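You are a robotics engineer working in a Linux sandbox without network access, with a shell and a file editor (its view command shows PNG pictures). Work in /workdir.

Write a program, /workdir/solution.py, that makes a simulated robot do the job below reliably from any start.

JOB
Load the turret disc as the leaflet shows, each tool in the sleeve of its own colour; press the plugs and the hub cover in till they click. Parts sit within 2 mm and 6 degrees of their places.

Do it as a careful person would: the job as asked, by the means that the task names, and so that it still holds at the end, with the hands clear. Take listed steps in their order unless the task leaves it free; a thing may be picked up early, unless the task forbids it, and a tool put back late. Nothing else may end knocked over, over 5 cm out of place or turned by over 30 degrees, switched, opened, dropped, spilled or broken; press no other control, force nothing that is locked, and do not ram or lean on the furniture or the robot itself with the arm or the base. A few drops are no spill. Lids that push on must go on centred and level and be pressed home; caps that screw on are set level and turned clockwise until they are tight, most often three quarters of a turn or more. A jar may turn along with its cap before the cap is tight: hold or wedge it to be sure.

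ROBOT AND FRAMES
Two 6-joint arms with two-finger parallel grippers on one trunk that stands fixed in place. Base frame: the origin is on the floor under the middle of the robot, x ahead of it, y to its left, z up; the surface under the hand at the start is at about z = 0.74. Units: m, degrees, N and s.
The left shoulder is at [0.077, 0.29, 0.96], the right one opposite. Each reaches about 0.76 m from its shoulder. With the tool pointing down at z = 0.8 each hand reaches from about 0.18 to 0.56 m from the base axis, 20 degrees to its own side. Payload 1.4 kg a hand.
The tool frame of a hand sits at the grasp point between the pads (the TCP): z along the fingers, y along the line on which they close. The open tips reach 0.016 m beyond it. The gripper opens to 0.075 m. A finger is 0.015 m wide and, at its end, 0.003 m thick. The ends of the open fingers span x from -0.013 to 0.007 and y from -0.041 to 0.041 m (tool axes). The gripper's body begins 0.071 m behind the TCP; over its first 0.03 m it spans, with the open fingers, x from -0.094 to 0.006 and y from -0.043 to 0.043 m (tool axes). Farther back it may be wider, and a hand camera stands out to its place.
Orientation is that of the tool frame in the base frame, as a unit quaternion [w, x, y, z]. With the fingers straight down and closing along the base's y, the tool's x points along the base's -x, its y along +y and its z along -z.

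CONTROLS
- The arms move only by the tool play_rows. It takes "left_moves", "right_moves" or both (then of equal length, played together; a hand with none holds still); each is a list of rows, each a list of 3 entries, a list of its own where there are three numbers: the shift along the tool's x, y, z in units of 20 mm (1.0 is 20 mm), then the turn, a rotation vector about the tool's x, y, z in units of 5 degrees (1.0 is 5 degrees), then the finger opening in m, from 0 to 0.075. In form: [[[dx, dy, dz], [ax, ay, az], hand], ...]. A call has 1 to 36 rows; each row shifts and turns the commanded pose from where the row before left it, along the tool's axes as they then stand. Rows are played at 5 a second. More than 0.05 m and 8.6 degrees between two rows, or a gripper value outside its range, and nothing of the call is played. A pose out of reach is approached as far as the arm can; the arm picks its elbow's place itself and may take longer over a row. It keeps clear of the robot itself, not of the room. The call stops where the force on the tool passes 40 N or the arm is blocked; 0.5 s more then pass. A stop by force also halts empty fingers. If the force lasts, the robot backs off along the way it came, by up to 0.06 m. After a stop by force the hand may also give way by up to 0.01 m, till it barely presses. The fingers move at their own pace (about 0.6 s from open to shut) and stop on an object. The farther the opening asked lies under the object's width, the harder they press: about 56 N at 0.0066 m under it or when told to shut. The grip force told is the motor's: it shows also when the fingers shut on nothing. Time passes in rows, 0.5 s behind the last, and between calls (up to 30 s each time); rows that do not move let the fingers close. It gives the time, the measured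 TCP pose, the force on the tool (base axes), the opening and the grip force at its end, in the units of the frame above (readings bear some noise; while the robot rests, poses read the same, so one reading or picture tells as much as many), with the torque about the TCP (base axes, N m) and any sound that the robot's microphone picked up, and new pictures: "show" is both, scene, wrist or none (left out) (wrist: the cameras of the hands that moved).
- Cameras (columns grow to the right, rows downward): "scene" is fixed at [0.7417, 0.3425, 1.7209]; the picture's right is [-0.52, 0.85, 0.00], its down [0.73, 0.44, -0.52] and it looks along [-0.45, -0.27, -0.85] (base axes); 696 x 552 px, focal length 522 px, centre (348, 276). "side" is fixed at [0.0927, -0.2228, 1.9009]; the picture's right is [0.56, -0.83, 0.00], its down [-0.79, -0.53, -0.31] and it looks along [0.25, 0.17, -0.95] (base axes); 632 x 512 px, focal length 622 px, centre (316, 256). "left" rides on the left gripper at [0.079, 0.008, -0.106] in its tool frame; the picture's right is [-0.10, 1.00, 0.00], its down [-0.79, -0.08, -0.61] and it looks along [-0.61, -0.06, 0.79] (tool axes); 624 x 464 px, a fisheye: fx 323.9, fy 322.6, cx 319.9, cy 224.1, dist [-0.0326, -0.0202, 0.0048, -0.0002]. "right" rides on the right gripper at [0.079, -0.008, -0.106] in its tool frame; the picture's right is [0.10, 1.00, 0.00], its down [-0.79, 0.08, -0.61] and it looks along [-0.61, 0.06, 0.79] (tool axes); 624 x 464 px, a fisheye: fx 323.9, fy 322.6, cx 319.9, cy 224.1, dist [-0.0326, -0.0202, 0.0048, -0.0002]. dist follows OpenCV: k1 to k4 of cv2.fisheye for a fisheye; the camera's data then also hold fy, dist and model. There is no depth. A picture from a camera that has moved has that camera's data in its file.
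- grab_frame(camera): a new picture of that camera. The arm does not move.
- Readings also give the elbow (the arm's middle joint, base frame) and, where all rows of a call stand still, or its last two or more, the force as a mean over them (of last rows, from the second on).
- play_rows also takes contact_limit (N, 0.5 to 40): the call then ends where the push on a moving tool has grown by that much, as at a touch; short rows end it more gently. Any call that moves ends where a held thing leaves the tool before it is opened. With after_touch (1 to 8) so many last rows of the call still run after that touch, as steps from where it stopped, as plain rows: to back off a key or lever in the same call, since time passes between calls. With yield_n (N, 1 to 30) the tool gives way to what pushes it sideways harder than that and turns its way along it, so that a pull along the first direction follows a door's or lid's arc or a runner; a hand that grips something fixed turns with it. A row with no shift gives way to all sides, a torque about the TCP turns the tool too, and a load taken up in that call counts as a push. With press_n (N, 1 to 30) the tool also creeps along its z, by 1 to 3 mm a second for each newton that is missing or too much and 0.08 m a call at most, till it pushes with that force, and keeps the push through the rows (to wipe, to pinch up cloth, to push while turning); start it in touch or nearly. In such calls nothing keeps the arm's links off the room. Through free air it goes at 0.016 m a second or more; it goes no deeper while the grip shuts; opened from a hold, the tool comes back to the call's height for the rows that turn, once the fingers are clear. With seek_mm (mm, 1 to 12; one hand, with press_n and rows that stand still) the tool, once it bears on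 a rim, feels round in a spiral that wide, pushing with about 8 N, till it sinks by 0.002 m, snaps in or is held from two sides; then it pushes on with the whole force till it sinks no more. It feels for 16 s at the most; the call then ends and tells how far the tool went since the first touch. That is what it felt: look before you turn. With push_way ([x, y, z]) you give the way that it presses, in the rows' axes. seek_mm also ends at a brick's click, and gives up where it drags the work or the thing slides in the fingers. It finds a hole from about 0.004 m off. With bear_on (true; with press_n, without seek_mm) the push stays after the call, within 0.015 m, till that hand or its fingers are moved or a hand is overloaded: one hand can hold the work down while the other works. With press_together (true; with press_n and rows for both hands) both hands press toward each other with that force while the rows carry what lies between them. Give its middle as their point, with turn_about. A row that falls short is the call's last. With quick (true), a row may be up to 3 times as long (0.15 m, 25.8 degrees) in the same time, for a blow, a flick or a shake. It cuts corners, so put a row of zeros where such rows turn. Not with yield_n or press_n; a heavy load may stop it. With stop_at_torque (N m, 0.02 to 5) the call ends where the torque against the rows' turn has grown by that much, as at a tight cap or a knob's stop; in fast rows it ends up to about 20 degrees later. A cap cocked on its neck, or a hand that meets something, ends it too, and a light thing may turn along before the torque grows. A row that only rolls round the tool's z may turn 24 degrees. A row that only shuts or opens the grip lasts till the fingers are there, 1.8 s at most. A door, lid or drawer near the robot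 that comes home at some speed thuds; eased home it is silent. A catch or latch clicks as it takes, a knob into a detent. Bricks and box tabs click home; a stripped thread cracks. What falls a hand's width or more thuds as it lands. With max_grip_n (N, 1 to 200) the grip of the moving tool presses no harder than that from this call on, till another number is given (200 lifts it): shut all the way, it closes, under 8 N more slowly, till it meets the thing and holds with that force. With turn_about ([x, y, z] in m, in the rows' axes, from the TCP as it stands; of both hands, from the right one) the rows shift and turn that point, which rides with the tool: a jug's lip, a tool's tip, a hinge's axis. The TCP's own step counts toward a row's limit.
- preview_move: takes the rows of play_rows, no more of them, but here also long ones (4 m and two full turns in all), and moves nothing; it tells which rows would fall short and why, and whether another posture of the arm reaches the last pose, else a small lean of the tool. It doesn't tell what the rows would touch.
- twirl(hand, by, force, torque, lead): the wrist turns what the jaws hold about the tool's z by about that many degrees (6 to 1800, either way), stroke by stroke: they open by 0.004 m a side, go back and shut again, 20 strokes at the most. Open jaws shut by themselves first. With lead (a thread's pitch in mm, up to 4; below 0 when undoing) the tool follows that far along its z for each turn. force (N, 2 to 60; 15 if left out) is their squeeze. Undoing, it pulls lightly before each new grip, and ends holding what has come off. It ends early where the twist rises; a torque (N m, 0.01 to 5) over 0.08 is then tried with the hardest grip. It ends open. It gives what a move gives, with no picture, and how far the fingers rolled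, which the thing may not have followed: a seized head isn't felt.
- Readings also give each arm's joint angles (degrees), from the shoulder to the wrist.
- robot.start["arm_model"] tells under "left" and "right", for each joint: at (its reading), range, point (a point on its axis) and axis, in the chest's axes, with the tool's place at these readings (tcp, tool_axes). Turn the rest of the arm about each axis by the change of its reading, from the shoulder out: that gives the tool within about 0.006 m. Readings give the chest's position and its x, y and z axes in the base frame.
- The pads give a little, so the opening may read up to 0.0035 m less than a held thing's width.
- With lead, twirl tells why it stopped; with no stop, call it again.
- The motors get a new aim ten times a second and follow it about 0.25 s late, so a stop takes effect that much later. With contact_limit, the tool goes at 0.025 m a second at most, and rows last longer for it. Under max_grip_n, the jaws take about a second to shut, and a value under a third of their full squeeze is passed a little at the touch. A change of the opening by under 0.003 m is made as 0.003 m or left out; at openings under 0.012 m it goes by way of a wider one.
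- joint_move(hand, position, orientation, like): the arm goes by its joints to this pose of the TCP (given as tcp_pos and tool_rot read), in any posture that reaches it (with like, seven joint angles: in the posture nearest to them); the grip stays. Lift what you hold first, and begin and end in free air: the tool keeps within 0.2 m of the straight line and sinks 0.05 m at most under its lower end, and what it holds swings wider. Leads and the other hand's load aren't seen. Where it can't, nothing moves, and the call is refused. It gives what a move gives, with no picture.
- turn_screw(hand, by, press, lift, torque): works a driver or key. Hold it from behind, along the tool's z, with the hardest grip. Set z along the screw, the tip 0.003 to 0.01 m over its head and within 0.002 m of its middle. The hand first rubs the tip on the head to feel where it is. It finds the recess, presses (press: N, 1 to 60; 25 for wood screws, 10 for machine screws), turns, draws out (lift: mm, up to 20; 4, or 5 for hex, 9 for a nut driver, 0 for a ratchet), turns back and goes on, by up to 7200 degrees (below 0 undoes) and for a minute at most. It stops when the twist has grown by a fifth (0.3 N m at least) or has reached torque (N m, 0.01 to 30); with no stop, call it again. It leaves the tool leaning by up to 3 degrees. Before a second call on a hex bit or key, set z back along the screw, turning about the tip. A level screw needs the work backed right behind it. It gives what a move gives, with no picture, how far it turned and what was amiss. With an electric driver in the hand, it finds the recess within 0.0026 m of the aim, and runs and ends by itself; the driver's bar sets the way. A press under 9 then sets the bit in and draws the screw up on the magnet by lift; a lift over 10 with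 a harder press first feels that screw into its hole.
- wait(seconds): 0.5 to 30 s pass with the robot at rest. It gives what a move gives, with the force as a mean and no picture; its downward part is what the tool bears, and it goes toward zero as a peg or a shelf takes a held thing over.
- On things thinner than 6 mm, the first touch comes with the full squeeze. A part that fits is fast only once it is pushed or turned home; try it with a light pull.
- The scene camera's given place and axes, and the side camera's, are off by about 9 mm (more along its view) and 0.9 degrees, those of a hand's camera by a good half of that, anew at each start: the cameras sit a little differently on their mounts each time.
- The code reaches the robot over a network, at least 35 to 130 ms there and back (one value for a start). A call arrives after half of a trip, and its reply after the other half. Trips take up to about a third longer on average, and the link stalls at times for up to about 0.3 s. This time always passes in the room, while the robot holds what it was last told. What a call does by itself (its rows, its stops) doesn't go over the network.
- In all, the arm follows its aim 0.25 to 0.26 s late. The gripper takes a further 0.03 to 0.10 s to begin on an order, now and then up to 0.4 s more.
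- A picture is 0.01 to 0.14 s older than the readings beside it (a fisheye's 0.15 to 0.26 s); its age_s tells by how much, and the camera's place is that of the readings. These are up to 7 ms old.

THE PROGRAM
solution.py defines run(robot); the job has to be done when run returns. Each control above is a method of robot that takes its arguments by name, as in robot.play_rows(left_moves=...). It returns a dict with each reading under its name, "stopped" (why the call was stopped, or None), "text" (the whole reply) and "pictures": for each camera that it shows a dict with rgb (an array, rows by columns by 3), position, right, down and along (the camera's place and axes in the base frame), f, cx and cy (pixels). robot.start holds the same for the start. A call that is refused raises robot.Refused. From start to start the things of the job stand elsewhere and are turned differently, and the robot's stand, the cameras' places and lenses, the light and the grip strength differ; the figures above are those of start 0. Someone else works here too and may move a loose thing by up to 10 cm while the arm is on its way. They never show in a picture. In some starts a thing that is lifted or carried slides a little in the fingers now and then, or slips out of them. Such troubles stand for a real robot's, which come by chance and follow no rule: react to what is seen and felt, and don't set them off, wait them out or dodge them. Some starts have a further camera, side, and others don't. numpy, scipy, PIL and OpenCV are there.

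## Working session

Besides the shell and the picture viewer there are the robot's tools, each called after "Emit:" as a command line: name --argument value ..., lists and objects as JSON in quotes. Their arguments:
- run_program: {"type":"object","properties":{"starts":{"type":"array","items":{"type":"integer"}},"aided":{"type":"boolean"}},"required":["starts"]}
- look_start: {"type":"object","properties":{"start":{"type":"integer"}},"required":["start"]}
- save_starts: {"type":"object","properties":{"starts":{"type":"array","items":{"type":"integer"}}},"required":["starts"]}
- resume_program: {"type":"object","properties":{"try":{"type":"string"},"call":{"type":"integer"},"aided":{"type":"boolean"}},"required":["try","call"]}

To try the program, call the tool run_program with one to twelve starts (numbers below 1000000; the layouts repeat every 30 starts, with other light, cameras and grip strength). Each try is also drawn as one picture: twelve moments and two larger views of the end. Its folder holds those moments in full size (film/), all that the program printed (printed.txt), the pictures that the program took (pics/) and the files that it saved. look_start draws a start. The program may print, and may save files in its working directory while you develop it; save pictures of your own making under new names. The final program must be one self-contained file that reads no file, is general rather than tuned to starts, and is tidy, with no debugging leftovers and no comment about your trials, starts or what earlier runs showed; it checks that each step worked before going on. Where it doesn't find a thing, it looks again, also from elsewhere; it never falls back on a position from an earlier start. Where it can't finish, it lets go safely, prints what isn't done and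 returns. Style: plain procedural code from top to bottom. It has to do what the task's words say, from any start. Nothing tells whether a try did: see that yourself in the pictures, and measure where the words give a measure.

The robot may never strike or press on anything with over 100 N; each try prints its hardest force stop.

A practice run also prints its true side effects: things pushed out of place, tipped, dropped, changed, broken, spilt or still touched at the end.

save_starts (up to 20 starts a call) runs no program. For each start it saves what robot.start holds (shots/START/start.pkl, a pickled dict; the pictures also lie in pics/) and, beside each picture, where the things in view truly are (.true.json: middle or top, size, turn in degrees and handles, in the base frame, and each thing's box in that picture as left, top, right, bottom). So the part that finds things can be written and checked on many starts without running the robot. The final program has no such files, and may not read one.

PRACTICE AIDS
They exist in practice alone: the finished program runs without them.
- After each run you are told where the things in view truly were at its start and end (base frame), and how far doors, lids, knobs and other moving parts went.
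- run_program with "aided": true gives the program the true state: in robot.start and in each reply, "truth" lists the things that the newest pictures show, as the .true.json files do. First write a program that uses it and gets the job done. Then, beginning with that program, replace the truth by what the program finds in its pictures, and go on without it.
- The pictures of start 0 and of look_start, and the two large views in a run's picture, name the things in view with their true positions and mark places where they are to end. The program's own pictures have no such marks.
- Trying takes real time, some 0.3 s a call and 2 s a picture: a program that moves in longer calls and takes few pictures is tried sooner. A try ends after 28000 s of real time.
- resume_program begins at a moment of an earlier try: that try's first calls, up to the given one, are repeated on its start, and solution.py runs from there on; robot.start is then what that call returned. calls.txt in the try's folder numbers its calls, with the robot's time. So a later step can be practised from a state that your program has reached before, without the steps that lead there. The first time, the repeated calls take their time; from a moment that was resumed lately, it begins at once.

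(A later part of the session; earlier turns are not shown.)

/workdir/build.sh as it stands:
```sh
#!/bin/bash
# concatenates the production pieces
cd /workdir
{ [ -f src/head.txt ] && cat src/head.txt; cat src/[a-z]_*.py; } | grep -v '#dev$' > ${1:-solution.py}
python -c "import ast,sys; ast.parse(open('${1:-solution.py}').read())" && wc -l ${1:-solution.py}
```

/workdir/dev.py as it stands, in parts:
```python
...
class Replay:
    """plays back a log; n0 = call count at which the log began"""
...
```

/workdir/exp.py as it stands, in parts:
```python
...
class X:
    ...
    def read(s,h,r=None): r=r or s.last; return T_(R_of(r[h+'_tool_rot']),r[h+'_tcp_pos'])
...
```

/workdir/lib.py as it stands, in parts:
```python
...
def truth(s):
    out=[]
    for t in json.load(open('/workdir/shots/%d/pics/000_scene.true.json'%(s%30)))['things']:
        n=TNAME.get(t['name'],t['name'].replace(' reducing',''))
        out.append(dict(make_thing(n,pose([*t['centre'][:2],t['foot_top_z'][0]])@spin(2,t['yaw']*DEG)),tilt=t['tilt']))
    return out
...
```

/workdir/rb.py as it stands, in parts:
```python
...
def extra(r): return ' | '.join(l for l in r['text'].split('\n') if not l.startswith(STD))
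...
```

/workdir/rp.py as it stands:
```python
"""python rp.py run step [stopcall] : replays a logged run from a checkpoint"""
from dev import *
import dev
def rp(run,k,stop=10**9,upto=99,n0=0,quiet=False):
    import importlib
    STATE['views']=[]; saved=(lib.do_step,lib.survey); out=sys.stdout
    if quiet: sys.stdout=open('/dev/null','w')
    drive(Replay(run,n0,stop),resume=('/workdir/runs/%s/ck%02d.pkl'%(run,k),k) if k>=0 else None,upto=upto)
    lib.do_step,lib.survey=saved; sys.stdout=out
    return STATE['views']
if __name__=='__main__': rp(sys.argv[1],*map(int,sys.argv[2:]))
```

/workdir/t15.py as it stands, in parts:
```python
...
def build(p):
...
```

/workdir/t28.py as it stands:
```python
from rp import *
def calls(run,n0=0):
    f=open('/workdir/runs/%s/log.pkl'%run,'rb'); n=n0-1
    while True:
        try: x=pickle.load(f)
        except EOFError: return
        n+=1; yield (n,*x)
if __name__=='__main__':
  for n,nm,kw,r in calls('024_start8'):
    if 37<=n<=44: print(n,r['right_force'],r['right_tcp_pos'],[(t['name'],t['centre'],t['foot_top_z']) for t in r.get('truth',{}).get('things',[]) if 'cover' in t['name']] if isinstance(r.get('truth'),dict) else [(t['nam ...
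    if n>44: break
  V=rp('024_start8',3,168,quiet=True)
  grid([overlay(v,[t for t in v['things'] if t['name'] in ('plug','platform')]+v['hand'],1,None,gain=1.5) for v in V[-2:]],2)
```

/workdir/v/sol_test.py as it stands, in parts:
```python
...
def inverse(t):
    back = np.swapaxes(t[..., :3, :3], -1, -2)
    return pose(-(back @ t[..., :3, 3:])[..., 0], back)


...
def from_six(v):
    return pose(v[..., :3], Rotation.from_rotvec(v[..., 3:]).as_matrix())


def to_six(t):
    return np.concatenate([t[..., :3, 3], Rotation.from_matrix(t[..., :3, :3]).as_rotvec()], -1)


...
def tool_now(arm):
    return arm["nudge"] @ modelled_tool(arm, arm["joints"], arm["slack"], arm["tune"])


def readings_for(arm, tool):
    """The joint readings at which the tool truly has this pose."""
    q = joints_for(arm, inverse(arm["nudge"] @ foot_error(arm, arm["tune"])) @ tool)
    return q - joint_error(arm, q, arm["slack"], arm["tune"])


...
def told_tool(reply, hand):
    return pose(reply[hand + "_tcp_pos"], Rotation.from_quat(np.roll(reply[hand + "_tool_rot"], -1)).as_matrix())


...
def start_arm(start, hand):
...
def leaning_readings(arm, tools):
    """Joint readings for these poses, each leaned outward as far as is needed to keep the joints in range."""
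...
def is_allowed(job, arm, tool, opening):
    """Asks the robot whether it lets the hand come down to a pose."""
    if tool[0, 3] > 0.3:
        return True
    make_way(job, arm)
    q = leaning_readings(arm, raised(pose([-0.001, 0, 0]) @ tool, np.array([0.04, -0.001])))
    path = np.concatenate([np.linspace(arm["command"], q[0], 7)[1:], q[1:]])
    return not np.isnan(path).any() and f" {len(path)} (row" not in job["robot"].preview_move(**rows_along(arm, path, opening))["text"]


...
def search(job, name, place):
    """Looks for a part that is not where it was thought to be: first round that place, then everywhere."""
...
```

View /workdir/v/m.png

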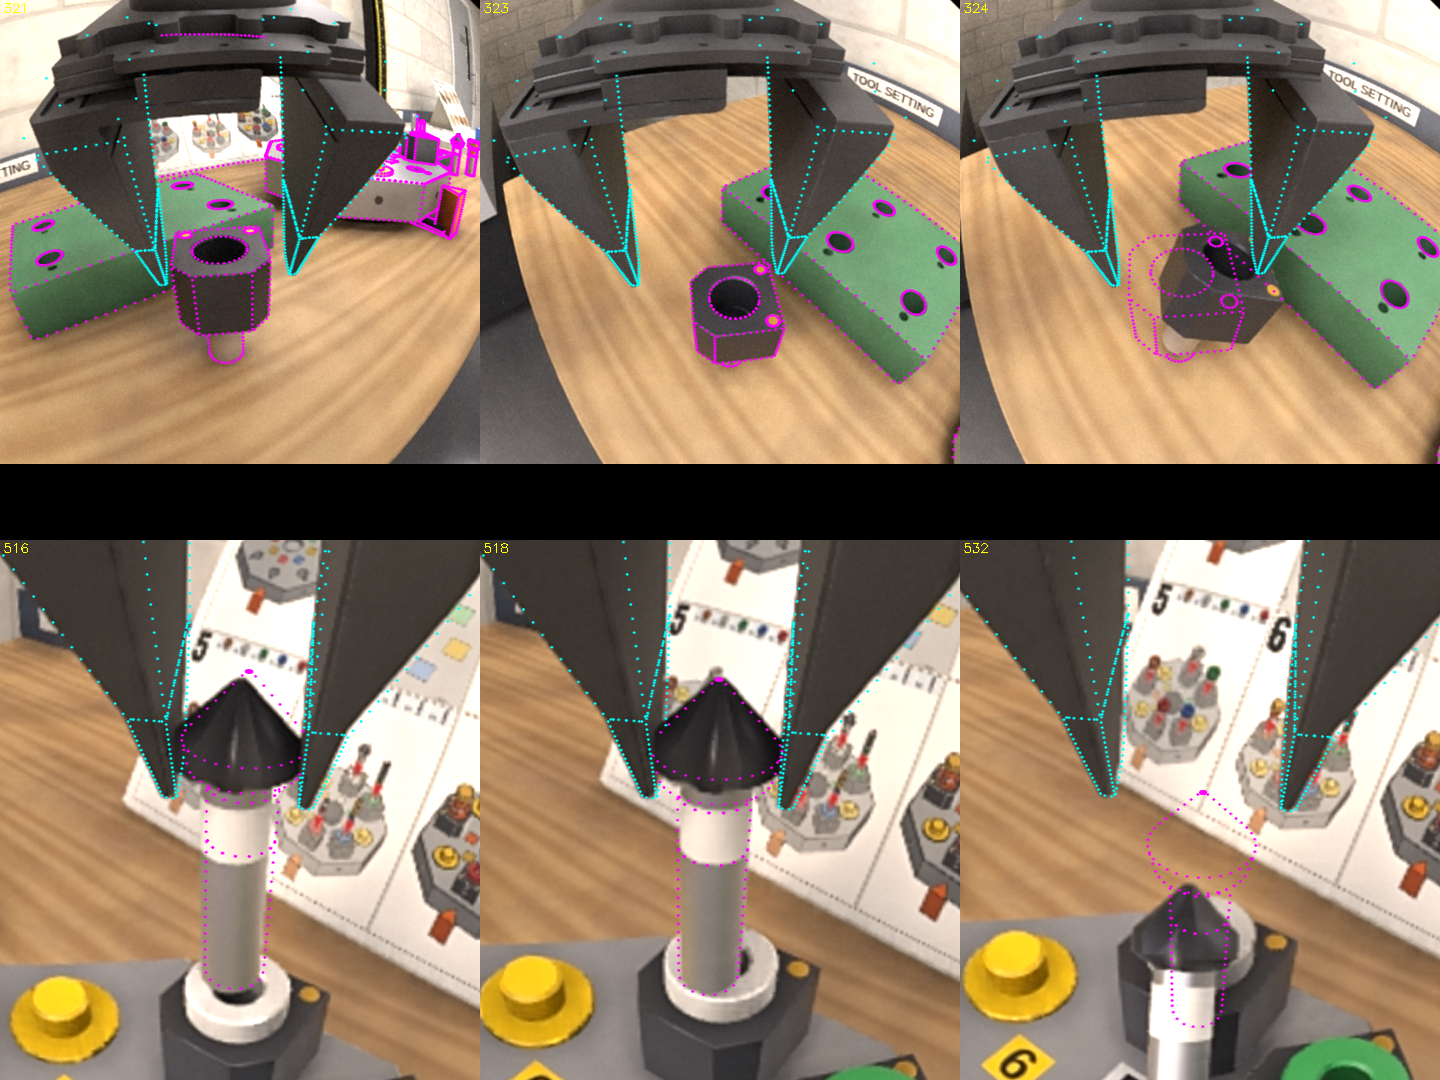

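```bash
cd /workdir; export OMP_NUM_THREADS=1 OPENBLAS_NUM_THREADS=1; cat > t30.py <<'E'
from t28 import *
g=lib.glide
def glide(job,arm,tool,*a,**k):
    n=job['robot'].n
    b=(tool_now(arm)-tool)[:3,3]; 
    r=g(job,arm,tool,*a,**k)
    if lo<=n<=hi: print(n+1,'before',mm(b),'after',mm((tool_now(arm)-tool)[:3,3]),deg(to_six(tool_now(arm)@inverse(tool))[3:]),'want',deg(readings_for(arm,tool)),'lean',deg(leaning_readings(arm,tool[None])[0]),'q',deg(arm['joints']),'cmd-q',deg(arm['command']-arm['joints']),file=sys.stderr)
    return r
lib.glide=glide
lo,hi=323,324; V=rp('025_start4',8,330,quiet=True)
lo,hi=516,522; V=rp('025_start4',14,533,quiet=True)
E
python t30.py 2>&1 | cut -c1-330
```

```text
324 before (-13.9 3.0 20.8) after (2.6 2.5 -13.0) [-0.9 -3.0 0.1] want [-7.5 15.3 30.8 -51.9 5.2 68.8] lean [-7.5 15.3 30.8 -51.9 5.2 68.8] q [-6.7 15.0 35.0 -58.9 4.6 68.1] cmd-q [-0.8 0.4 -4.2 7.1 0.6 0.7]
517 before (-12.4 -5.4 11.2) after (-7.0 -1.7 -6.0) [0.0 0.2 0.3] want [27.3 62.2 -67.0 -22.7 0.2 3.4] lean [27.3 58.2 -59.0 -27.7 0.2 3.4] q [27.4 56.2 -54.1 -29.5 0.4 3.5] cmd-q [-0.1 2.0 -4.9 1.8 -0.2 -0.1]
518 before (-7.0 -1.7 -3.0) after (-6.7 -1.1 -3.7) [0.1 0.5 0.0] want [27.2 61.1 -64.2 -24.4 0.2 3.4] lean [27.2 58.4 -58.8 -27.9 0.2 3.4] q [27.3 57.1 -55.7 -28.5 0.4 3.2] cmd-q [-0.2 3.3 -3.8 2.4 -0.4 0.1]
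519 before (-7.0 -1.6 -2.6) after (-7.0 -1.4 -3.9) [-0.4 1.0 -0.2] want [27.0 59.2 -60.2 -27.1 0.6 3.6] lean [27.0 58.4 -58.6 -28.2 0.6 3.6] q [27.2 57.1 -55.5 -28.7 0.5 3.2] cmd-q [-0.3 4.7 -4.0 2.9 -0.3 0.5]
520 before (-7.0 -1.4 -3.9) after (-6.5 -1.4 -4.3) [-0.2 1.1 0.5] want [26.9 59.2 -60.2 -27.1 0.6 3.6] lean [26.9 58.4 -58.6 -28.2 0.6 3.6] q [27.0 57.4 -56.0 -28.5 1.1 3.9] cmd-q [-0.3 5.7 -3.5 3.2 -0.8 0.2]
521 before (-6.5 -1.4 -4.3) after (-6.4 -1.5 -6.2) [-0.4 1.4 0.4] want [27.0 59.2 -60.2 -27.1 0.6 3.6] lean [27.0 58.4 -58.6 -28.2 0.6 3.6] q [27.0 58.2 -57.2 -27.7 1.0 3.7] cmd-q [-0.4 5.9 -2.3 2.7 -1.1 -0.0]
522 before (-6.4 -1.5 7.8) after (11.1 6.1 5.3) [1.6 -2.6 0.2] want [27.0 57.3 -53.2 -32.1 0.6 3.5] lean [27.0 57.3 -53.2 -32.1 0.6 3.5] q [26.9 57.5 -54.0 -34.7 0.9 3.7] cmd-q [-0.2 5.4 -2.7 5.8 -1.1 0.0]
523 before (11.1 6.1 37.3) after (34.4 17.4 16.7) [4.3 -7.7 -0.2] want [27.1 55.8 -43.1 -40.7 0.6 3.5] lean [27.1 55.8 -43.1 -40.7 0.6 3.5] q [27.0 57.2 -46.7 -47.6 0.8 3.2] cmd-q [-0.3 4.3 -0.0 10.1 -0.9 0.5]
```

```bash
cd /workdir; export OMP_NUM_THREADS=1 OPENBLAS_NUM_THREADS=1; cat > t30.py <<'E'
from t28 import *
for run,ns in (('025_start0',[529]),('025_start1',[306]),('025_start3',[310]),('025_start8',[341,481]),('025_start4',[297])):
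  for n,nm,kw,r in calls(run):
    if any(k-3<=n<=k for k in ns):
        h=list(kw)[0][:-6]
        print(run[-1],n,len(kw.get(h+'_moves',[])),r[h+'_tcp_pos'],r[h+'_width'],r[h+'_gripper_force'],r['time'],r[h+'_joint angles'] if run[-1]=='4' else '')
        if n==297 and run[-1]=='4': print(extra(r))
    if n>max(ns): break
a=start_arm(Replay('025_start0').start,'left'); print(a['limits'].T/DEG, a['links'], a['base'])
for s in range(30):
    T=truth(s); x=[(t['name'],t['tilt']) for t in T if abs(t['tilt'])>3]
    if x: print(s,x)
E
python t30.py 2>&1 | cut -c1-330
```

```text
0 526 3 [0.4136, -0.1873, 0.8113] 0.0439 0.1 968.3 
0 527 1 [0.4134, -0.187, 0.8107] 0.0271 55.9 969.8 
0 528 3 [0.4088, -0.1878, 0.8143] 0.0271 55.6 971.0 
0 529 7 [0.4062, -0.188, 0.8851] 0.0 39.9 972.4 
1 303 3 [0.5858, 0.0009, 0.7864] 0.0408 0.0 591.3 
1 304 1 [0.5862, 0.0006, 0.7878] 0.0304 56.1 592.3 
1 305 4 [0.5821, -0.0014, 0.7882] 0.0304 55.8 593.7 
1 306 7 [0.5828, -0.0026, 0.8604] 0.0 33.6 595.6 
3 307 3 [0.5969, -0.2967, 0.785] 0.0477 0.0 597.9 
3 308 1 [0.5969, -0.2968, 0.785] 0.0307 51.6 598.9 
3 309 4 [0.5925, -0.2958, 0.7891] 0.0307 51.8 600.4 
3 310 7 [0.59, -0.2962, 0.8554] 0.0 39.1 602.3 
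8 338 3 [0.2875, -0.358, 0.7805] 0.048 0.0 604.2 
8 339 1 [0.2865, -0.3586, 0.78] 0.0309 58.8 605.6 
8 340 3 [0.2828, -0.3582, 0.788] 0.0309 59.0 606.8 
8 341 7 [0.2821, -0.3579, 0.8709] 0.0 45.4 608.3 
8 478 1 [0.2038, -0.0052, 0.816] 0.0273 58.7 876.7 
8 479 3 [0.2025, -0.0031, 0.8205] 0.0273 59.2 877.9 
8 480 7 [0.2048, -0.0034, 0.9266] 0.0273 59.3 879.9 
8 481 10 [0.282, 0.0404, 0.9343] 0.0 40.7 881.7 
4 294 25 [0.4721, 0.0264, 0.8205] 0.044 51.2 598.4 [34.9, 42.1, 0.0, 85.0, 28.5, 101.9, 32.6]
4 295 12 [0.4757, 0.028, 0.8268] 0.044 50.9 601.4 [34.8, 40.9, 0.0, 86.1, 27.2, 103.1, 33.4]
4 296 5 [0.4746, 0.0272, 0.8237] 0.044 51.0 603.1 [34.9, 41.6, 0.0, 85.3, 28.1, 102.8, 33.4]
4 297 1 [0.4751, 0.027, 0.8253] 0.0529 0.0 604.9 [34.8, 41.5, 0.0, 85.1, 28.3, 102.7, 33.4]
left hand out of reach, approached as far as the arm can: row 1 (row 1: the arm can't take that pose from this posture; short by 0.0 m and 3.0 degrees) | stops so far: 2
[[-173.  -88.  -60. -178.  -88. -118.]
 [ 148.  118.   85.   -2.   88.  118.]] [[ 0.02  -0.     0.   ]
 [ 0.    -0.     0.264]
 [ 0.245  0.     0.06 ]
 [-0.     0.    -0.074]
 [-0.044 -0.    -0.166]] [0.06 0.3  0.96]
7 [('blue sleeve', 82)]
```

```bash
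cd /workdir; awk -v a=100 -v b=116 '$1+0>=a&&$1+0<=b' runs/025_start4/out.txt | grep -v travel | cut -c1-190; echo; grep -h "press\|PLAN plug\|PLAN cover\| ! \|seated" runs/025_start8/out.txt | head -40 | cut -c1-150; grep -h "press.*True" runs/025_start*/out.txt | awk '{print $3}' | tr '\n' ' '; tail -30 runs/025_start4/printed.txt | cut -c1-250
```

```text
 101   observe (-1.4 0.5 -1.5) [-0.1 -0.1 0.2] 0.75 526
 101   grip (-2.1 0.2 1.8) [-0.2 -1.6 0.1] ['0.76']
 103   observe (0.9 -0.9 0.9) [0.1 0.3 -0.1] 0.74 418
 103   grip (-1.9 0.2 1.1) [-0.1 -0.1 0.1] ['0.76']
 107   dip (-0.4 1.6 2.7) (2.2 -0.8 -2.5)
 108   push (-1.4 0.7 -12.9)
 109   press 14 (-2.3 1.1 -3.1) False
 110   press 22 (-5.5 2.6 -7.0) False
 111     ! stopped in row 6 (left hand): the arm was blocked; the commanded pose is now the measured one stops so far: 1 | stopped in row 6 (left hand): the arm was blocked; the commanded po
 111   press 30 (1.6 -1.5 0.7) False
 112     ! stopped in row 20 (left hand): the arm was blocked; the commanded pose is now the measured one heard: snap | stops so far: 2 | stopped in row 20 (left hand): the arm was blocked; 
 112   press 38 (1.1 -2.3 -0.8) True
 115   observe (0.1 0.4 -0.4) [-0.0 0.1 -0.0] 0.72 352
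 115   seated? (0.6 -0.1 0.7) [0.2 1.0 -0.0] 0.77 0.61
 115 STEP 4 holder 4 sim 246 real 286 cpu 31
 116 PLAN holder 4 left c5.7 lean8 j456 -58,-8,-53>-63,-1,9 gap8 at (370.8 400.1 740.3) STAGED (290.0 110.0)

  23 PLAN cover None right c0.8 lean-4 j456 -64,3,-17>-16,0,52 gap8 at (213.5 -180.1 740.1)
  39     ! None heard: snap
  39   press 14 (-0.2 1.0 -2.9) True
  42   seated? (0.2 -0.2 -0.5) [0.0 0.3 0.0] 0.70 0.56
  52 PLAN plug 5 left c0.6 lean2 j456 -69,-3,-40>-29,-2,-4 gap8 at (235.6 259.7 740.0)
  73   press 14 (0.5 0.6 -0.6) False
  74   press 22 (-0.1 0.6 -1.2) False
  75   press 30 (-1.4 2.4 -3.1) False
  76     ! None heard: snap
  76   press 38 (-3.1 2.7 -8.8) True
  77     ! stopped in row 2 (left hand): the arm was blocked; the commanded pose is now the measured one stops so far: 1 | stopped in row 2 (left hand
  79   seated? (0.2 -0.6 -0.7) [0.4 0.2 -0.0] 0.83 0.88
  84 PLAN plug 2 left c0.7 lean8 j456 -72,-6,-34>-32,-2,0 gap8 at (229.8 163.0 740.1)
 102   press 14 (-0.4 1.4 -0.4) False
 103   press 22 (-0.7 1.6 -1.5) False
 104   press 30 (-3.6 4.7 -8.0) False
 105     ! stopped in row 4 (left hand): the arm was blocked; the commanded pose is now the measured one heard: snap | stops so far: 2 | stopped in ro
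 105   press 38 (-0.6 -0.8 0.3) True
 108   seated? (-0.0 -0.0 0.6) [0.8 0.1 -0.0] 0.81 0.83
 109 PLAN plug 7 left c1.7 lean-4 j456 -56,-4,38>-37,-2,3 gap8 at (191.2 56.6 740.0)
 125     ! None heard: snap | stops so far: 2
 125   press 14 (1.7 1.0 -0.3) True
 128   seated? (0.5 -0.3 -0.3) [0.2 0.4 -0.0] 0.81 0.88
 153   seated? (0.0 0.5 0.6) [0.5 0.3 -0.7] 0.78 0.71
 177   seated? (-0.3 0.3 -0.1) [0.4 0.2 -0.8] 0.77 0.73
 198   seated? (-0.1 -0.1 -0.1) [-0.6 0.1 0.0] 0.78 0.80
 236   seated? (-0.5 0.1 -1.4) [0.2 -0.5 -0.3] 0.82 0.78
 288   seated? (-0.3 -0.4 0.5) [-0.5 0.1 -0.1] 0.77 0.71
 310   seated? (-0.3 -0.1 -0.1) [0.0 0.2 0.0] 0.80 0.82
 331   seated? (-0.1 -0.1 -0.2) [0.2 -0.1 0.0] 0.76 0.87
 341     ! stopped in row 5 (right hand): the held thing left the tool; the commanded pose is now the measured one stops so far: 2 | stopped in row 5 
 392   seated? (-0.3 -0.0 0.4) [-0.2 0.0 -0.0] 0.77 0.87
 416   seated? (-0.3 0.1 -0.1) [-0.1 -0.3 0.0] 0.75 0.88
 481     ! stopped in row 4 (left hand): the held thing left the tool; the commanded pose is now the measured one heard: thud | stops so far: 2 | stop
 525   seated? (-0.3 0.1 -1.3) [0.0 0.3 -0.0] 0.65 0.28
 544   seated? (0.2 -0.1 -0.3) [0.1 0.1 0.0] 0.69 0.16
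 563   seated? (0.6 -0.2 -0.6) [0.1 0.2 -0.0] 0.67 0.66
22 22 30 22 14 22 22 22 22 30 22 30 14 22 22 22 22 22 38 14 38 38 14 
```

```bash
cd /workdir; export OMP_NUM_THREADS=1 OPENBLAS_NUM_THREADS=1; cat > t30.py <<'E'
from t28 import *
import re
for run in ('025_start4','025_start8','025_start0','025_start3'):
  cmd={}; prev=None
  for n,nm,kw,r in calls(run):
    if nm=='start': cmd={h:told_tool(r,h) for h in HANDS}
    if nm!='play_rows': continue
    h=list(kw)[0][:-6]; rows=kw[h+'_moves']; k=len(rows)
    if r['stopped']: k=int(re.search(r'row (\d+)',r['stopped']).group(1))
    for m in rows[:k]: cmd[h]=cmd[h]@from_six(np.r_[np.array(m[0])*0.02,np.array(m[1])*5*DEG])
    ref=told_tool(prev if r['stopped'] else r,h); d=to_six(inverse(ref)@cmd[h])
    if np.linalg.norm(d[:3])>0.04 or (r['stopped'] and 'blocked' in r['stopped']): print(run[-1],n,'%d/%d'%(k,len(rows)),'lag %.0f mm %.1f deg'%(np.linalg.norm(d[:3])*1000,np.linalg.norm(d[3:])/DEG),r[h+'_force'],'snap' in r['text'],(r['stopped'] or '')[27:55],'dt %.1f'%(r['time']-prev['time']))
    if r['stopped']: cmd[h]=told_tool(r,h)
    prev=r
    if n>135: break
E
python t30.py 2>&1 | cut -c1-330
```

```text
4 38 7/7 lag 62 mm 10.0 deg [-3.6, -2.6, 12.6] False  dt 2.0
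4 39 5/5 lag 92 mm 15.2 deg [3.2, 1.2, 19.8] True  dt 1.6
4 62 7/7 lag 49 mm 8.7 deg [-9.1, 4.6, 6.8] False  dt 2.1
4 63 5/5 lag 79 mm 12.7 deg [1.1, -2.2, 13.8] False  dt 1.6
4 64 6/6 lag 121 mm 20.0 deg [3.3, -2.5, 20.0] True  dt 1.8
4 85 8/8 lag 71 mm 12.6 deg [-1.8, 3.9, 5.5] True  dt 2.2
4 108 7/7 lag 58 mm 11.4 deg [0.4, -0.3, 5.7] False  dt 2.0
4 109 5/5 lag 86 mm 15.6 deg [-1.9, 2.8, 13.2] False  dt 1.6
4 110 6/6 lag 129 mm 24.4 deg [0.5, -1.4, 20.2] False  dt 1.7
4 111 6/6 lag 173 mm 33.2 deg [-1.3, 1.6, 6.8] False ): the arm was blocked; the  dt 2.3
4 112 20/20 lag 234 mm 46.4 deg [-3.3, 3.0, 5.1] True d): the arm was blocked; the dt 4.6
8 39 4/4 lag 46 mm 4.6 deg [3.2, 3.8, 14.5] True  dt 1.4
8 74 4/4 lag 60 mm 5.5 deg [-0.8, 0.9, 21.5] False  dt 1.4
8 75 4/4 lag 80 mm 7.3 deg [3.3, -0.6, 29.6] False  dt 1.3
8 76 4/4 lag 95 mm 8.2 deg [-4.1, 1.8, 34.6] True  dt 1.5
8 77 2/9 lag 78 mm 6.7 deg [0.4, -0.5, 2.8] False ): the arm was blocked; the  dt 0.8
8 102 4/4 lag 47 mm 5.7 deg [-0.9, -0.2, 16.8] False  dt 1.3
8 103 4/4 lag 73 mm 9.2 deg [-1.2, 1.8, 24.9] False  dt 1.4
8 104 4/4 lag 92 mm 11.5 deg [2.0, -1.8, 30.2] False  dt 1.4
8 105 4/4 lag 116 mm 13.6 deg [2.5, -2.9, 2.1] True ): the arm was blocked; the  dt 1.2
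0 41 6/6 lag 55 mm 8.6 deg [-0.9, 0.6, 13.8] False  dt 1.9
0 42 5/5 lag 84 mm 13.1 deg [-0.2, -0.1, 20.3] True  dt 1.6
0 72 4/4 lag 52 mm 6.4 deg [-1.4, -0.7, 12.6] False  dt 1.4
0 73 5/5 lag 80 mm 10.3 deg [1.4, 1.2, 21.8] True  dt 1.7
0 96 6/6 lag 44 mm 7.7 deg [-5.1, 6.6, 6.0] False  dt 1.8
0 97 5/5 lag 71 mm 11.0 deg [3.3, -2.8, 13.9] False  dt 1.6
0 98 5/5 lag 109 mm 17.1 deg [0.7, -0.9, 21.6] False  dt 1.6
0 99 5/5 lag 138 mm 21.9 deg [-2.7, 2.9, 26.9] True  dt 1.6
0 100 1/12 lag 132 mm 20.9 deg [3.5, -3.9, 3.0] False ): the arm was blocked; the  dt 0.7
3 39 4/4 lag 48 mm 5.8 deg [-1.1, -0.2, 13.9] True  dt 1.4
3 60 7/7 lag 62 mm 10.4 deg [-0.2, 0.8, 9.8] False  dt 2.0
3 67 9/9 lag 83 mm 13.7 deg [-6.4, 3.7, 13.1] False  dt 2.5
3 68 6/6 lag 123 mm 20.5 deg [2.8, -1.7, 19.4] True  dt 1.7
3 95 4/4 lag 46 mm 5.8 deg [4.6, 1.5, 14.2] False  dt 1.4
3 96 4/4 lag 71 mm 9.6 deg [1.3, 0.2, 21.4] True  dt 1.4
3 117 6/6 lag 47 mm 6.5 deg [-0.1, -0.9, 12.7] False  dt 1.8
3 118 4/4 lag 72 mm 9.9 deg [-1.5, 1.3, 20.3] True  dt 1.4
```

```bash
cd /workdir; export OMP_NUM_THREADS=1 OPENBLAS_NUM_THREADS=1; cat > t30.py <<'E'
from t28 import *
import re,os
for run in sorted(os.listdir('runs')):
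  if not os.path.exists('runs/%s/log.pkl'%run): continue
  cmd={}; watch=0; shown=0
  try:
   for n,nm,kw,r in calls(run):
    if nm=='start': cmd={h:told_tool(r,h) for h in HANDS}
    if nm=='joint_move': cmd[kw['hand']]=told_tool(r,kw['hand'])
    if nm!='play_rows': continue
    for h in HANDS:
      rows=kw.get(h+'_moves')
      if not rows: continue
      for m in rows: cmd[h]=cmd[h]@from_six(np.r_[np.array(m[0])*0.02,np.array(m[1])*5*DEG])
      if r['stopped']: cmd[h]=told_tool(r,h)
      d=to_six(inverse(told_tool(r,h))@cmd[h])
      if 'out of reach' in r['text'] and h+' hand out' in r['text']:
        watch=3; wh=h; shown+=1
        if shown<3: print(run,n,len(rows),extra(r)[:330])
      if watch and h==wh and shown<3: print('     ',n,'lag %.0f mm %.1f deg'%(np.linalg.norm(d[:3])*1000,np.linalg.norm(d[3:])/DEG)); watch-=1
  except Exception as e: print(run,repr(e)[:80])
E
python t30.py 2>&1 | cut -c1-360 | head -70
```

```text
005_start0 61 6 right hand out of reach, approached as far as the arm can: row 4 (row 4: joint 4 at its end (1 is at the shoulder); short by 0.029 m and 0.0 degrees)
      61 lag 28 mm 0.7 deg
007_start1 141 5 left hand out of reach, approached as far as the arm can: row 3 (row 3: the arm would meet the robot's body; short by 0.01 m and 1.0 degrees)
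      141 lag 9 mm 1.1 deg
      142 lag 13 mm 1.2 deg
      143 lag 9 mm 1.0 deg
011_start0 48 4 right hand out of reach, approached as far as the arm can: row 3 (row 3: the arm would meet the robot's body; short by 0.007 m and 0.0 degrees) | stops so far: 2, the hardest at 52 N
      48 lag 37 mm 0.1 deg
011_start0 49 3 right hand out of reach, approached as far as the arm can: row 1 (row 1: the arm would meet the robot's body; short by 0.018 m and 0.0 degrees) | stops so far: 2, the hardest at 52 N
      49 lag 73 mm 0.2 deg
024_start8 156 12 right hand out of reach, approached as far as the arm can: row 8 (row 8: the arm would meet the robot's body; short by 0.011 m and 0.0 degrees) | stops so far: 1
      156 lag 24 mm 2.3 deg
      157 lag 18 mm 2.6 deg
      158 lag 15 mm 2.5 deg
025_start4 297 1 left hand out of reach, approached as far as the arm can: row 1 (row 1: the arm can't take that pose from this posture; short by 0.0 m and 3.0 degrees) | stops so far: 2
      297 lag 2 mm 0.8 deg
      298 lag 27 mm 1.4 deg
      299 lag 29 mm 1.3 deg
025_start4 553 11 right hand out of reach, approached as far as the arm can: row 7 (row 7: joint 4 at its end (1 is at the shoulder); short by 0.007 m and 3.0 degrees) | stops so far: 4
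      553 lag 19 mm 11.7 deg
      554 lag 29 mm 11.3 deg
      555 lag 45 mm 11.6 deg
```

```bash
cd /workdir; export OMP_NUM_THREADS=1 OPENBLAS_NUM_THREADS=1; cat > t31.py <<'E'
from t28 import *
import re,os
def lags(run,lo,hi,hand):
   cmd={}
   for n,nm,kw,r in calls(run):
    if nm=='start': cmd={h:told_tool(r,h) for h in HANDS}
    if nm!='play_rows': continue
    for h in HANDS:
      rows=kw.get(h+'_moves')
      if not rows: continue
      for m in rows: cmd[h]=cmd[h]@from_six(np.r_[np.array(m[0])*0.02,np.array(m[1])*5*DEG])
      if r['stopped']: cmd[h]=told_tool(r,h)
      T=told_tool(r,h)
      if lo<=n<=hi and h==hand: print(n,len(rows),'w%.0f'%(rows[-1][2]*1000),mm(cmd[h][:3,3]-T[:3,3]),deg(to_six(cmd[h]@inverse(T))[3:]),r[h+'_force'],r['time'],extra(r)[:100])
    if n>hi: break
if __name__=='__main__':
  lags('025_start4',280,304,'left'); print(); lags('025_start4',550,558,'right'); print(); lags('024_start8',154,162,'right')
E
python t31.py 2>&1 | cut -c1-200 | head -70
```

```text
280 3 w0 (16.3 -9.5 25.4) [-2.8 -4.9 0.6] [-1.7, 1.4, -2.2] 562.3 stops so far: 2
281 8 w0 (11.6 -7.8 27.6) [-3.3 -5.7 0.7] [1.0, 0.1, -5.0] 564.6 stops so far: 2
282 7 w0 (12.8 -4.5 33.3) [-2.8 -5.8 1.0] [-2.5, 1.7, -5.4] 566.5 stops so far: 2
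283 7 w0 (13.3 -6.6 8.6) [-2.2 -4.3 1.2] [-3.0, 0.9, 5.4] 568.6 stops so far: 2
284 6 w0 (11.8 -5.2 33.6) [-2.4 -5.2 0.9] [-1.3, 1.2, -3.8] 570.4 stops so far: 2
285 4 w0 (10.9 -3.4 39.3) [-2.1 -5.4 0.9] [9.2, -6.5, -4.9] 571.9 stops so far: 2
286 3 w0 (10.3 -3.1 40.2) [-2.0 -5.4 0.6] [0.3, -0.6, -6.2] 573.1 stops so far: 2
287 5 w0 (11.2 -3.3 31.8) [-2.2 -4.9 0.8] [1.3, -1.1, -2.8] 574.7 stops so far: 2
288 9 w0 (-30.8 21.1 -10.2) [4.6 6.5 -0.3] [2.2, -0.8, 3.3] 577.1 stops so far: 2
289 11 w0 (13.7 -3.1 29.8) [-1.9 -4.8 0.8] [1.2, 0.4, -3.3] 579.9 stops so far: 2
290 14 w0 (-20.1 14.8 -24.1) [2.9 4.5 0.5] [1.5, 0.4, 9.9] 583.3 stops so far: 2
291 9 w0 (12.6 -4.6 29.5) [-2.1 -4.7 0.8] [2.7, -1.2, -5.6] 585.7 stops so far: 2
292 19 w0 (-27.3 19.3 -31.2) [4.3 5.8 0.4] [2.7, -2.9, 13.3] 590.0 stops so far: 2
293 11 w0 (13.2 -3.5 30.7) [-2.0 -4.8 1.3] [1.5, -0.4, -1.6] 592.8 stops so far: 2
294 25 w0 (-36.0 24.8 -38.8) [5.6 7.7 1.0] [2.5, -1.8, 15.2] 598.4 stops so far: 2
295 12 w0 (11.5 -4.9 31.7) [-2.0 -5.1 1.1] [9.3, -5.8, -3.1] 601.4 stops so far: 2
296 5 w0 (-0.4 1.1 3.1) [-0.2 -0.5 0.6] [-5.9, 5.5, 5.0] 603.1 stops so far: 2
297 1 w53 (-0.9 1.3 1.5) [-0.1 -0.5 0.6] [0.5, -0.4, -0.4] 604.9 left hand out of reach, approached as far as the arm can: row 1 (row 1: the arm can't take that pose
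298 9 w53 (9.0 -2.7 25.6) [0.3 -1.0 0.9] [0.1, -0.6, -1.7] 607.3 stops so far: 2
299 4 w60 (12.1 -4.9 25.4) [-0.2 -1.0 0.7] [0.2, -1.1, -0.8] 609.7 stops so far: 2
300 11 w60 (6.4 -1.7 18.6) [0.0 -0.1 0.5] [-0.8, 0.3, 0.8] 612.5 stops so far: 2
301 7 w60 (8.7 -1.0 20.4) [0.1 -0.3 0.5] [-3.0, 0.7, -0.9] 614.5 stops so far: 2
302 4 w60 (6.9 -2.5 19.3) [0.0 -0.1 0.8] [-4.7, 0.8, -0.6] 616.0 stops so far: 2
303 3 w60 (6.9 -2.9 19.5) [0.3 0.1 0.8] [-4.6, 1.8, -0.1] 617.2 stops so far: 2
304 3 w60 (7.5 -4.5 21.2) [0.0 -0.3 0.3] [-14.5, 2.4, -0.4] 618.5 stops so far: 2

552 10 w75 (5.7 3.0 -17.4) [1.4 -3.2 0.0] [0.3, -0.4, -0.3] 1146.5 stops so far: 4
553 11 w75 (-5.9 -12.1 -13.2) [1.9 -2.2 -11.3] [2.6, -3.6, 2.1] 1148.7 right hand out of reach, approached as far as the arm can: row 7 (row 7: joint 4 at its end (1 is at
554 8 w75 (10.6 -24.8 -10.6) [1.7 -2.1 -11.0] [1.6, -0.7, 0.4] 1151.1 stops so far: 4
555 8 w75 (35.6 -27.0 -3.2) [1.6 -2.0 -11.3] [1.3, -0.2, -0.1] 1153.5 stops so far: 4
556 9 w75 (68.3 -18.7 -0.8) [1.6 -2.3 -11.0] [-0.2, -1.6, -1.3] 1156.1 stops so far: 4
557 9 w75 (96.2 -33.9 5.8) [1.6 -2.1 -11.4] [-1.7, -2.3, -1.4] 1158.7 stops so far: 4
558 9 w75 (68.7 -53.5 4.8) [1.8 -2.0 -11.0] [-2.6, -2.0, -1.0] 1161.3 stops so far: 4

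154 5 w38 (4.4 1.2 17.6) [0.0 -2.3 0.1] [1.8, 1.2, -1.2] 185.8 stops so far: 1
155 12 w38 (0.9 -0.9 9.1) [0.1 -2.1 0.2] [0.9, 2.2, -0.7] 188.7 stops so far: 1
156 12 w38 (3.1 -0.9 -23.8) [-0.7 -2.2 0.4] [0.5, -1.3, 0.6] 191.1 right hand out of reach, approached as far as the arm can: row 8 (row 8: the arm would meet the robo
157 6 w38 (1.0 1.3 -18.0) [-0.2 -2.6 0.5] [0.7, -0.3, -1.2] 193.0 stops so far: 1
158 19 w38 (-3.7 1.1 -14.7) [-0.2 -2.4 0.5] [1.7, -1.0, 0.1] 197.4 stops so far: 1
```

```bash
cd /workdir; export OMP_NUM_THREADS=1 OPENBLAS_NUM_THREADS=1; cat > t30.py <<'E'
from t31 import *
lags('025_start4',89,96,'left'); print();lags('025_start4',109,124,'left'); print(); lags('025_start8',74,86,'left'); print();lags('025_start8',104,114,'left'); print(); lags('025_start1',304,312,'right')
for n,nm,kw,r in calls('025_start4'):
    if n==111: print(r['text']); break
E
python t30.py 2>&1 | cut -c1-300 | cut -c1-130| head -90
```

```text
89 4 w38 (-0.3 2.8 -2.8) [0.5 0.4 0.1] [-3.2, 3.9, -0.9] 198.6 
90 17 w38 (-0.4 1.4 -0.5) [-0.1 0.2 -0.2] [-5.9, -0.2, -0.5] 202.6 
91 10 w38 (0.1 1.4 -5.9) [0.2 0.3 0.0] [0.4, 0.0, 0.7] 205.3 
92 3 w38 (1.5 0.9 -2.5) [0.2 0.0 0.1] [-8.5, -0.2, -0.2] 206.5 
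93 3 w38 (2.1 1.5 0.5) [0.2 -0.2 0.3] [-4.6, 0.6, -0.3] 207.7 
94 3 w38 (0.4 1.9 -1.0) [0.1 -0.0 0.2] [-14.6, -0.5, 1.1] 208.9 
95 4 w38 (0.2 1.9 -0.7) [0.1 -0.1 0.1] [-8.5, 0.8, 2.1] 210.3 
96 3 w38 (-0.5 0.9 0.4) [-0.0 0.2 -0.1] [2.8, 0.0, -0.1] 211.5 

109 5 w0 (-51.0 44.3 -53.1) [10.3 11.7 -0.3] [-1.9, 2.8, 13.2] 233.4 
110 6 w0 (-80.7 71.5 -71.7) [15.9 18.6 -0.3] [0.5, -1.4, 20.2] 235.1 
111 6 w0 (0.0 0.0 0.0) [0.0 0.0 0.0] [-1.3, 1.6, 6.8] 237.4 stops so far: 1 | stopped in row 6 (left hand): the arm was blocked; t
112 20 w0 (0.0 0.0 0.0) [0.0 0.0 0.0] [-3.3, 3.0, 5.1] 242.0 heard: snap | stops so far: 2 | stopped in row 20 (left hand): the ar
113 3 w0 (-1.1 1.0 0.6) [-0.1 0.3 0.3] [-1.9, 2.7, 1.5] 243.2 stops so far: 2
114 1 w31 (0.1 1.5 1.5) [-0.3 -0.4 0.5] [-0.8, 2.7, 2.5] 244.1 stops so far: 2
115 7 w31 (10.8 -5.3 19.7) [-2.2 -3.5 0.8] [-0.3, -0.3, -1.6] 246.1 stops so far: 2
117 5 w60 (8.0 -3.5 20.9) [-2.1 -3.4 0.7] [0.4, 0.7, 0.2] 251.0 stops so far: 2
118 15 w60 (0.9 -3.6 3.0) [-1.7 -3.3 0.8] [0.8, 0.4, -0.2] 254.6 stops so far: 2
119 7 w60 (4.8 -3.7 0.3) [-1.9 -3.0 0.8] [0.5, -1.0, 0.1] 256.7 stops so far: 2
120 4 w60 (6.1 -3.1 5.3) [-1.9 -3.9 0.8] [0.8, -0.2, 0.2] 258.3 stops so far: 2
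121 3 w60 (4.8 -3.3 5.8) [-1.8 -3.5 1.0] [1.8, 1.0, -0.9] 259.4 stops so far: 2
122 5 w60 (5.2 -3.9 1.9) [-1.8 -3.0 0.9] [-2.1, -0.4, 1.1] 261.1 stops so far: 2
123 3 w60 (6.3 -4.1 2.9) [-1.7 -3.2 0.9] [-1.9, -1.1, 0.8] 262.2 stops so far: 2
124 3 w60 (6.7 -4.2 3.5) [-1.6 -3.4 0.8] [-1.4, -0.3, 0.5] 263.4 stops so far: 2

74 4 w0 (-18.1 10.1 -56.2) [2.7 4.8 -0.2] [-0.8, 0.9, 21.5] 160.3 
75 4 w0 (-25.5 14.2 -74.2) [3.4 6.4 -0.2] [3.3, -0.6, 29.6] 161.6 
76 4 w0 (-32.0 17.4 -88.0) [3.8 7.3 0.0] [-4.1, 1.8, 34.6] 163.1 heard: snap
77 9 w0 (0.0 0.0 0.0) [0.0 0.0 0.0] [0.4, -0.5, 2.8] 163.9 stops so far: 1 | stopped in row 2 (left hand): the arm was blocked; th
78 1 w31 (0.5 -0.6 1.5) [-0.2 -0.2 0.0] [-1.1, 1.7, 2.7] 164.8 stops so far: 1
79 7 w31 (4.8 -2.5 10.8) [-0.9 -1.4 -0.0] [0.0, -0.6, -0.3] 166.8 stops so far: 1
80 4 w31 (4.4 -2.1 10.9) [-0.8 -1.5 0.0] [-2.1, 1.5, -1.4] 168.6 stops so far: 1
81 15 w31 (-0.4 0.1 -0.0) [-0.5 -1.0 0.0] [3.2, 2.1, 1.9] 172.2 stops so far: 1
85 21 w38 (2.6 -1.5 3.7) [-0.9 -0.9 -0.4] [0.1, -1.5, 0.1] 178.0 stops so far: 1
86 11 w38 (4.2 -1.8 1.9) [-0.8 -0.9 -0.1] [-0.1, 0.2, 0.9] 180.9 stops so far: 1

104 4 w0 (-31.7 35.3 -78.9) [8.4 7.8 0.2] [2.0, -1.8, 30.2] 207.2 stops so far: 1
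105 4 w0 (0.0 0.0 0.0) [0.0 0.0 0.0] [2.5, -2.9, 2.1] 208.4 heard: snap | stops so far: 2 | stopped in row 4 (left hand): the arm 
106 3 w0 (0.2 0.5 -0.2) [-0.1 0.1 0.3] [1.3, -0.6, 2.2] 209.6 stops so far: 2
107 1 w31 (-0.4 0.3 -1.2) [0.0 0.1 0.1] [1.0, 0.2, 2.7] 210.7 stops so far: 2
108 7 w31 (4.7 -3.8 13.8) [-1.4 -1.2 0.1] [0.4, -0.9, -0.4] 212.6 stops so far: 2
110 4 w38 (3.8 -3.5 13.1) [-1.8 -1.0 0.0] [-0.4, 0.8, -0.5] 214.4 stops so far: 2
111 10 w38 (2.3 -1.5 4.8) [-1.4 -0.7 0.1] [0.7, 0.1, 0.0] 217.0 stops so far: 2
112 12 w38 (4.2 -3.9 3.3) [-1.2 -0.7 -0.1] [-0.1, -0.3, 1.0] 220.1 stops so far: 2
113 3 w38 (5.0 -4.8 4.7) [-1.6 -1.1 -0.2] [0.3, -0.9, -1.0] 221.4 stops so far: 2
114 3 w38 (6.7 -5.0 5.6) [-1.9 -1.2 0.2] [0.6, 0.6, 0.0] 222.6 stops so far: 2

304 1 w0 (0.6 0.6 -0.7) [0.3 -0.0 0.2] [-3.5, -1.0, -0.5] 592.3 
305 4 w0 (5.1 2.2 12.4) [0.6 -1.2 -0.2] [-8.5, -4.0, -1.5] 593.7 
306 7 w0 (0.0 0.0 0.0) [0.0 0.0 0.0] [-0.3, -0.6, 0.2] 595.6 stopped in row 5 (right hand): the held thing left the tool; the comm
307 8 w0 (0.4 0.5 3.0) [-0.0 -0.4 -0.1] [2.5, 2.8, 0.8] 597.9 
308 1 w75 (0.6 0.2 2.3) [0.1 -0.3 -0.2] [4.7, 3.1, 0.6] 599.1 
309 20 w75 (-1.2 0.6 0.0) [-0.1 -0.1 -0.3] [5.7, -3.8, 2.6] 603.8 
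time: 237.4
left_tcp_pos: [0.4079, 0.0034, 0.8298]
left_tool_rot: [0.286, 0.238, 0.923, -0.099]
left_force: [-1.3, 1.6, 6.8]
left_moment: [0.02, 0.03, 0.04]
left_width: 0.0207
left_gripper_force: 51.2
left_joint angles: [41.0, 28.4, 0.0, 109.3, 7.3, 94.3, 10.7]
left_elbow: [0.1701, 0.205, 1.1919]
right_tcp_pos: [0.2493, -0.496, 1.0173]
right_tool_rot: [0.011, 0.371, 0.928, -0.026]
right_force: [0.6, -0.6, 0.7]
right_moment: [0.0, -0.06, 0.04]
right_width: 0.0627
right_gripper_force: 0.1
right_joint angles: [-44.4, 8.1, 0.0, 87.1, 82.5, 92.3, -1.0]
right_elbow: [0.1011, -0.3401, 1.2211]
left joints allow a turn about the tool's z of: [130.0, -110.0]
chest position: [-0.0, -0.0001, 0.9601]
chest axes: [[1.0, 0.0001, 0.0002], [-0.0001, 1.0, -0.0001], [-0.0002, 0.0001, 1.0]]
stops so far: 1
stopped in row 6 (left hand): the arm was blocked; the commanded pose is now the measured one
```

```bash
cd /workdir; export OMP_NUM_THREADS=1 OPENBLAS_NUM_THREADS=1; cat > t30.py <<'E'
from t31 import *
k=0;seen=set()
for n,nm,kw,r in calls('025_start8'):
    if nm=='preview_move':
        t=r['text']; key=re.sub(r'[\d\.\-]+','',t)
        if key not in seen: seen.add(key); print(n,list(r.keys()),t[:500]); k+=1
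    if k>3: break
import os
for run in sorted(os.listdir('runs')):
  if os.path.exists('runs/%s/calls.txt'%run):
    s=open('runs/%s/calls.txt'%run).read()
    if 'joint_move' in s: print(run,s.count('joint_move'))
E
python t30.py 2>&1 | cut -c1-700 | head -40; grep -v "travel\|observe" runs/025_start8/out.txt | awk '$1+0>=417&&$1+0<=482' | cut -c1-140 | head -60
```

```text
23 ['stopped', 'text', 'every row is in reach', 'pictures'] every row is in reach
45 ['stopped', 'text', 'left hand would fall short', 'pictures'] left hand would fall short: row 7 (row 7: the arm would meet the robot's body; short by 0.04 m and 0.0 degrees; no clear posture reaches the last pose from here; it does with the tool turned by [0.0, 15.0, -1.0] degrees about the base axes)
82 ['stopped', 'text', 'right hand would fall short', 'pictures'] right hand would fall short: row 7 (row 7: the arm would meet the robot's body; short by 0.033 m and 0.0 degrees; no clear posture reaches the last pose from here; it does with the tool turned by [0.0, 15.0, 3.0] degrees about the base axes)
 418   confirm (-0.2 -0.1 0.0) 0.58 0.61 seen 1.09
 419   confirm (0.4 -0.1 0.0) 0.62 0.59 seen 1.16
 423   down (2.3 0.7 8.8)
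 423 PLAN white tool 4 left c0.6 lean14 j456 -44,5,32>-30,-1,0 gap8 at (498.4 149.3 740.1)
 425   confirm (-0.5 -0.0 -0.0) 0.61 0.68 seen 1.09
 426   confirm (0.4 0.1 0.0) 0.67 0.63 seen 1.17
 429   down (2.5 -0.7 8.5)
 429 PLAN white tool 4 left c0.7 lean14 j456 -41,8,47>-30,-1,0 gap8 at (498.3 149.3 740.1)
 431   confirm (-0.6 -0.2 0.0) 0.60 0.63 seen 1.09
 432   confirm (0.5 0.3 0.0) 0.70 0.67 seen 1.17
 436   down (2.6 0.6 7.3)
 436 PLAN white tool 4 left c0.9 lean14 j456 -36,10,62>-29,-1,0 gap8 at (498.3 149.5 740.1)
 438   confirm (-0.4 -0.5 0.0) 0.65 0.61 seen 1.10
 439   confirm (0.1 0.1 0.0) 0.72 0.68 seen 1.15
 442   down (1.7 0.6 7.7)
 442 PLAN white tool 4 left c0.9 lean14 j456 -46,0,2>-29,-1,0 gap8 at (498.0 149.1 740.1)
 444   confirm (-0.0 0.3 0.0) 0.52 0.63 seen 1.09
 445   confirm (0.3 0.1 0.0) 0.54 0.62 seen 1.16
 448   down (2.5 -0.5 6.9)
 448 PLAN white tool 4 left c0.9 lean14 j456 -47,-4,-11>-30,-1,0 gap8 at (498.3 149.5 740.2)
 450   confirm (-0.4 0.2 0.0) 0.40 0.61 seen 1.08
 451   confirm (0.1 0.1 0.0) 0.44 0.61 seen 1.16
 454   down (1.7 -0.6 7.2)
 454 PLAN white tool 4 left c0.9 lean14 j456 -45,-8,-26>-30,-1,0 gap8 at (498.0 149.7 740.2)
 456   confirm (-0.2 -0.0 0.0) 0.24 0.57 seen 1.09
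 457   confirm (0.1 -0.1 0.0) 0.35 0.60 seen 1.16
 461   down (1.3 0.2 7.6)
 461 PLAN white tool 4 left c1.0 lean14 j456 -32,12,77>-29,-1,0 gap8 at (497.9 149.6 740.3)
 463   confirm (0.1 -0.2 0.0) 0.67 0.62 seen 1.09
 464   confirm (-0.2 -0.2 0.0) 0.73 0.67 seen 1.18
 467   down (2.5 0.5 8.0)
 467 STEP 15 orange tool 6 sim 860 real 884 cpu 62
 468 PLAN orange tool 6 left c0.4 lean2 j456 -45,-1,44>-28,-2,-4 gap8 at (205.3 -14.9 740.1)
 470   confirm (0.5 -0.1 -0.0) 0.66 0.77 seen 1.05
 471   confirm (0.3 0.0 -0.0) 0.59 0.76 seen 0.81
 474   down (1.3 -1.6 6.2)
 478   shut (1.1 0.1 -0.5) width 27.3
 481     ! stopped in row 4 (left hand): the held thing left the tool; the commanded pose is now the measured one heard: thud | stops so far
 482 LOST orange tool
```

```bash
cd /workdir
cat > solution.py <<'E'
import sys; sys.path.insert(0,'/workdir')
from dev import *
def run(robot):
    r=robot.start; h='left'
    def say(t,r): print(t,r[h+'_tcp_pos'],r[h+'_tool_rot'],r[h+'_joint angles'],r[h+'_force'],r[h+'_width'],r['time'],r['stopped'],extra(r)[:200])
    say('start',r)
    for i in range(2):
        try:
            r=robot.joint_move(hand=h,position=r[h+'_tcp_pos'],orientation=r[h+'_tool_rot'],like=r[h+'_joint angles']); say('jm',r)
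        except robot.Refused as e: print('refused',e)
    r=robot.play_rows(left_moves=[[[0,0,0],[0,0,0],0.031]]); say('open',r)
    T=told_tool(r,h); d=T[:3,:3].T@np.array([0,0,0.01])/0.02
    r=robot.play_rows(left_moves=[[d.tolist(),[0,0,0],0.031]]*4,show='wrist'); say('up40',r)
    for i in range(2):
        r=robot.joint_move(hand=h,position=r[h+'_tcp_pos'],orientation=r[h+'_tool_rot'],like=r[h+'_joint angles']); say('jm',r)
    r=robot.play_rows(left_moves=[[[0,0,0],[0,0,0],0.031]]); say('still',r)
E
head -3 runs/025_start4/calls.txt; sed -n 110,114p runs/025_start4/calls.txt | cut -c1-100
```

```text
1 3.0 s play_rows
2 5.5 s play_rows
3 7.1 s play_rows
110 235.1 s play_rows
111 237.4 s play_rows
112 242.0 s play_rows
113 243.2 s play_rows
114 244.1 s play_rows
```

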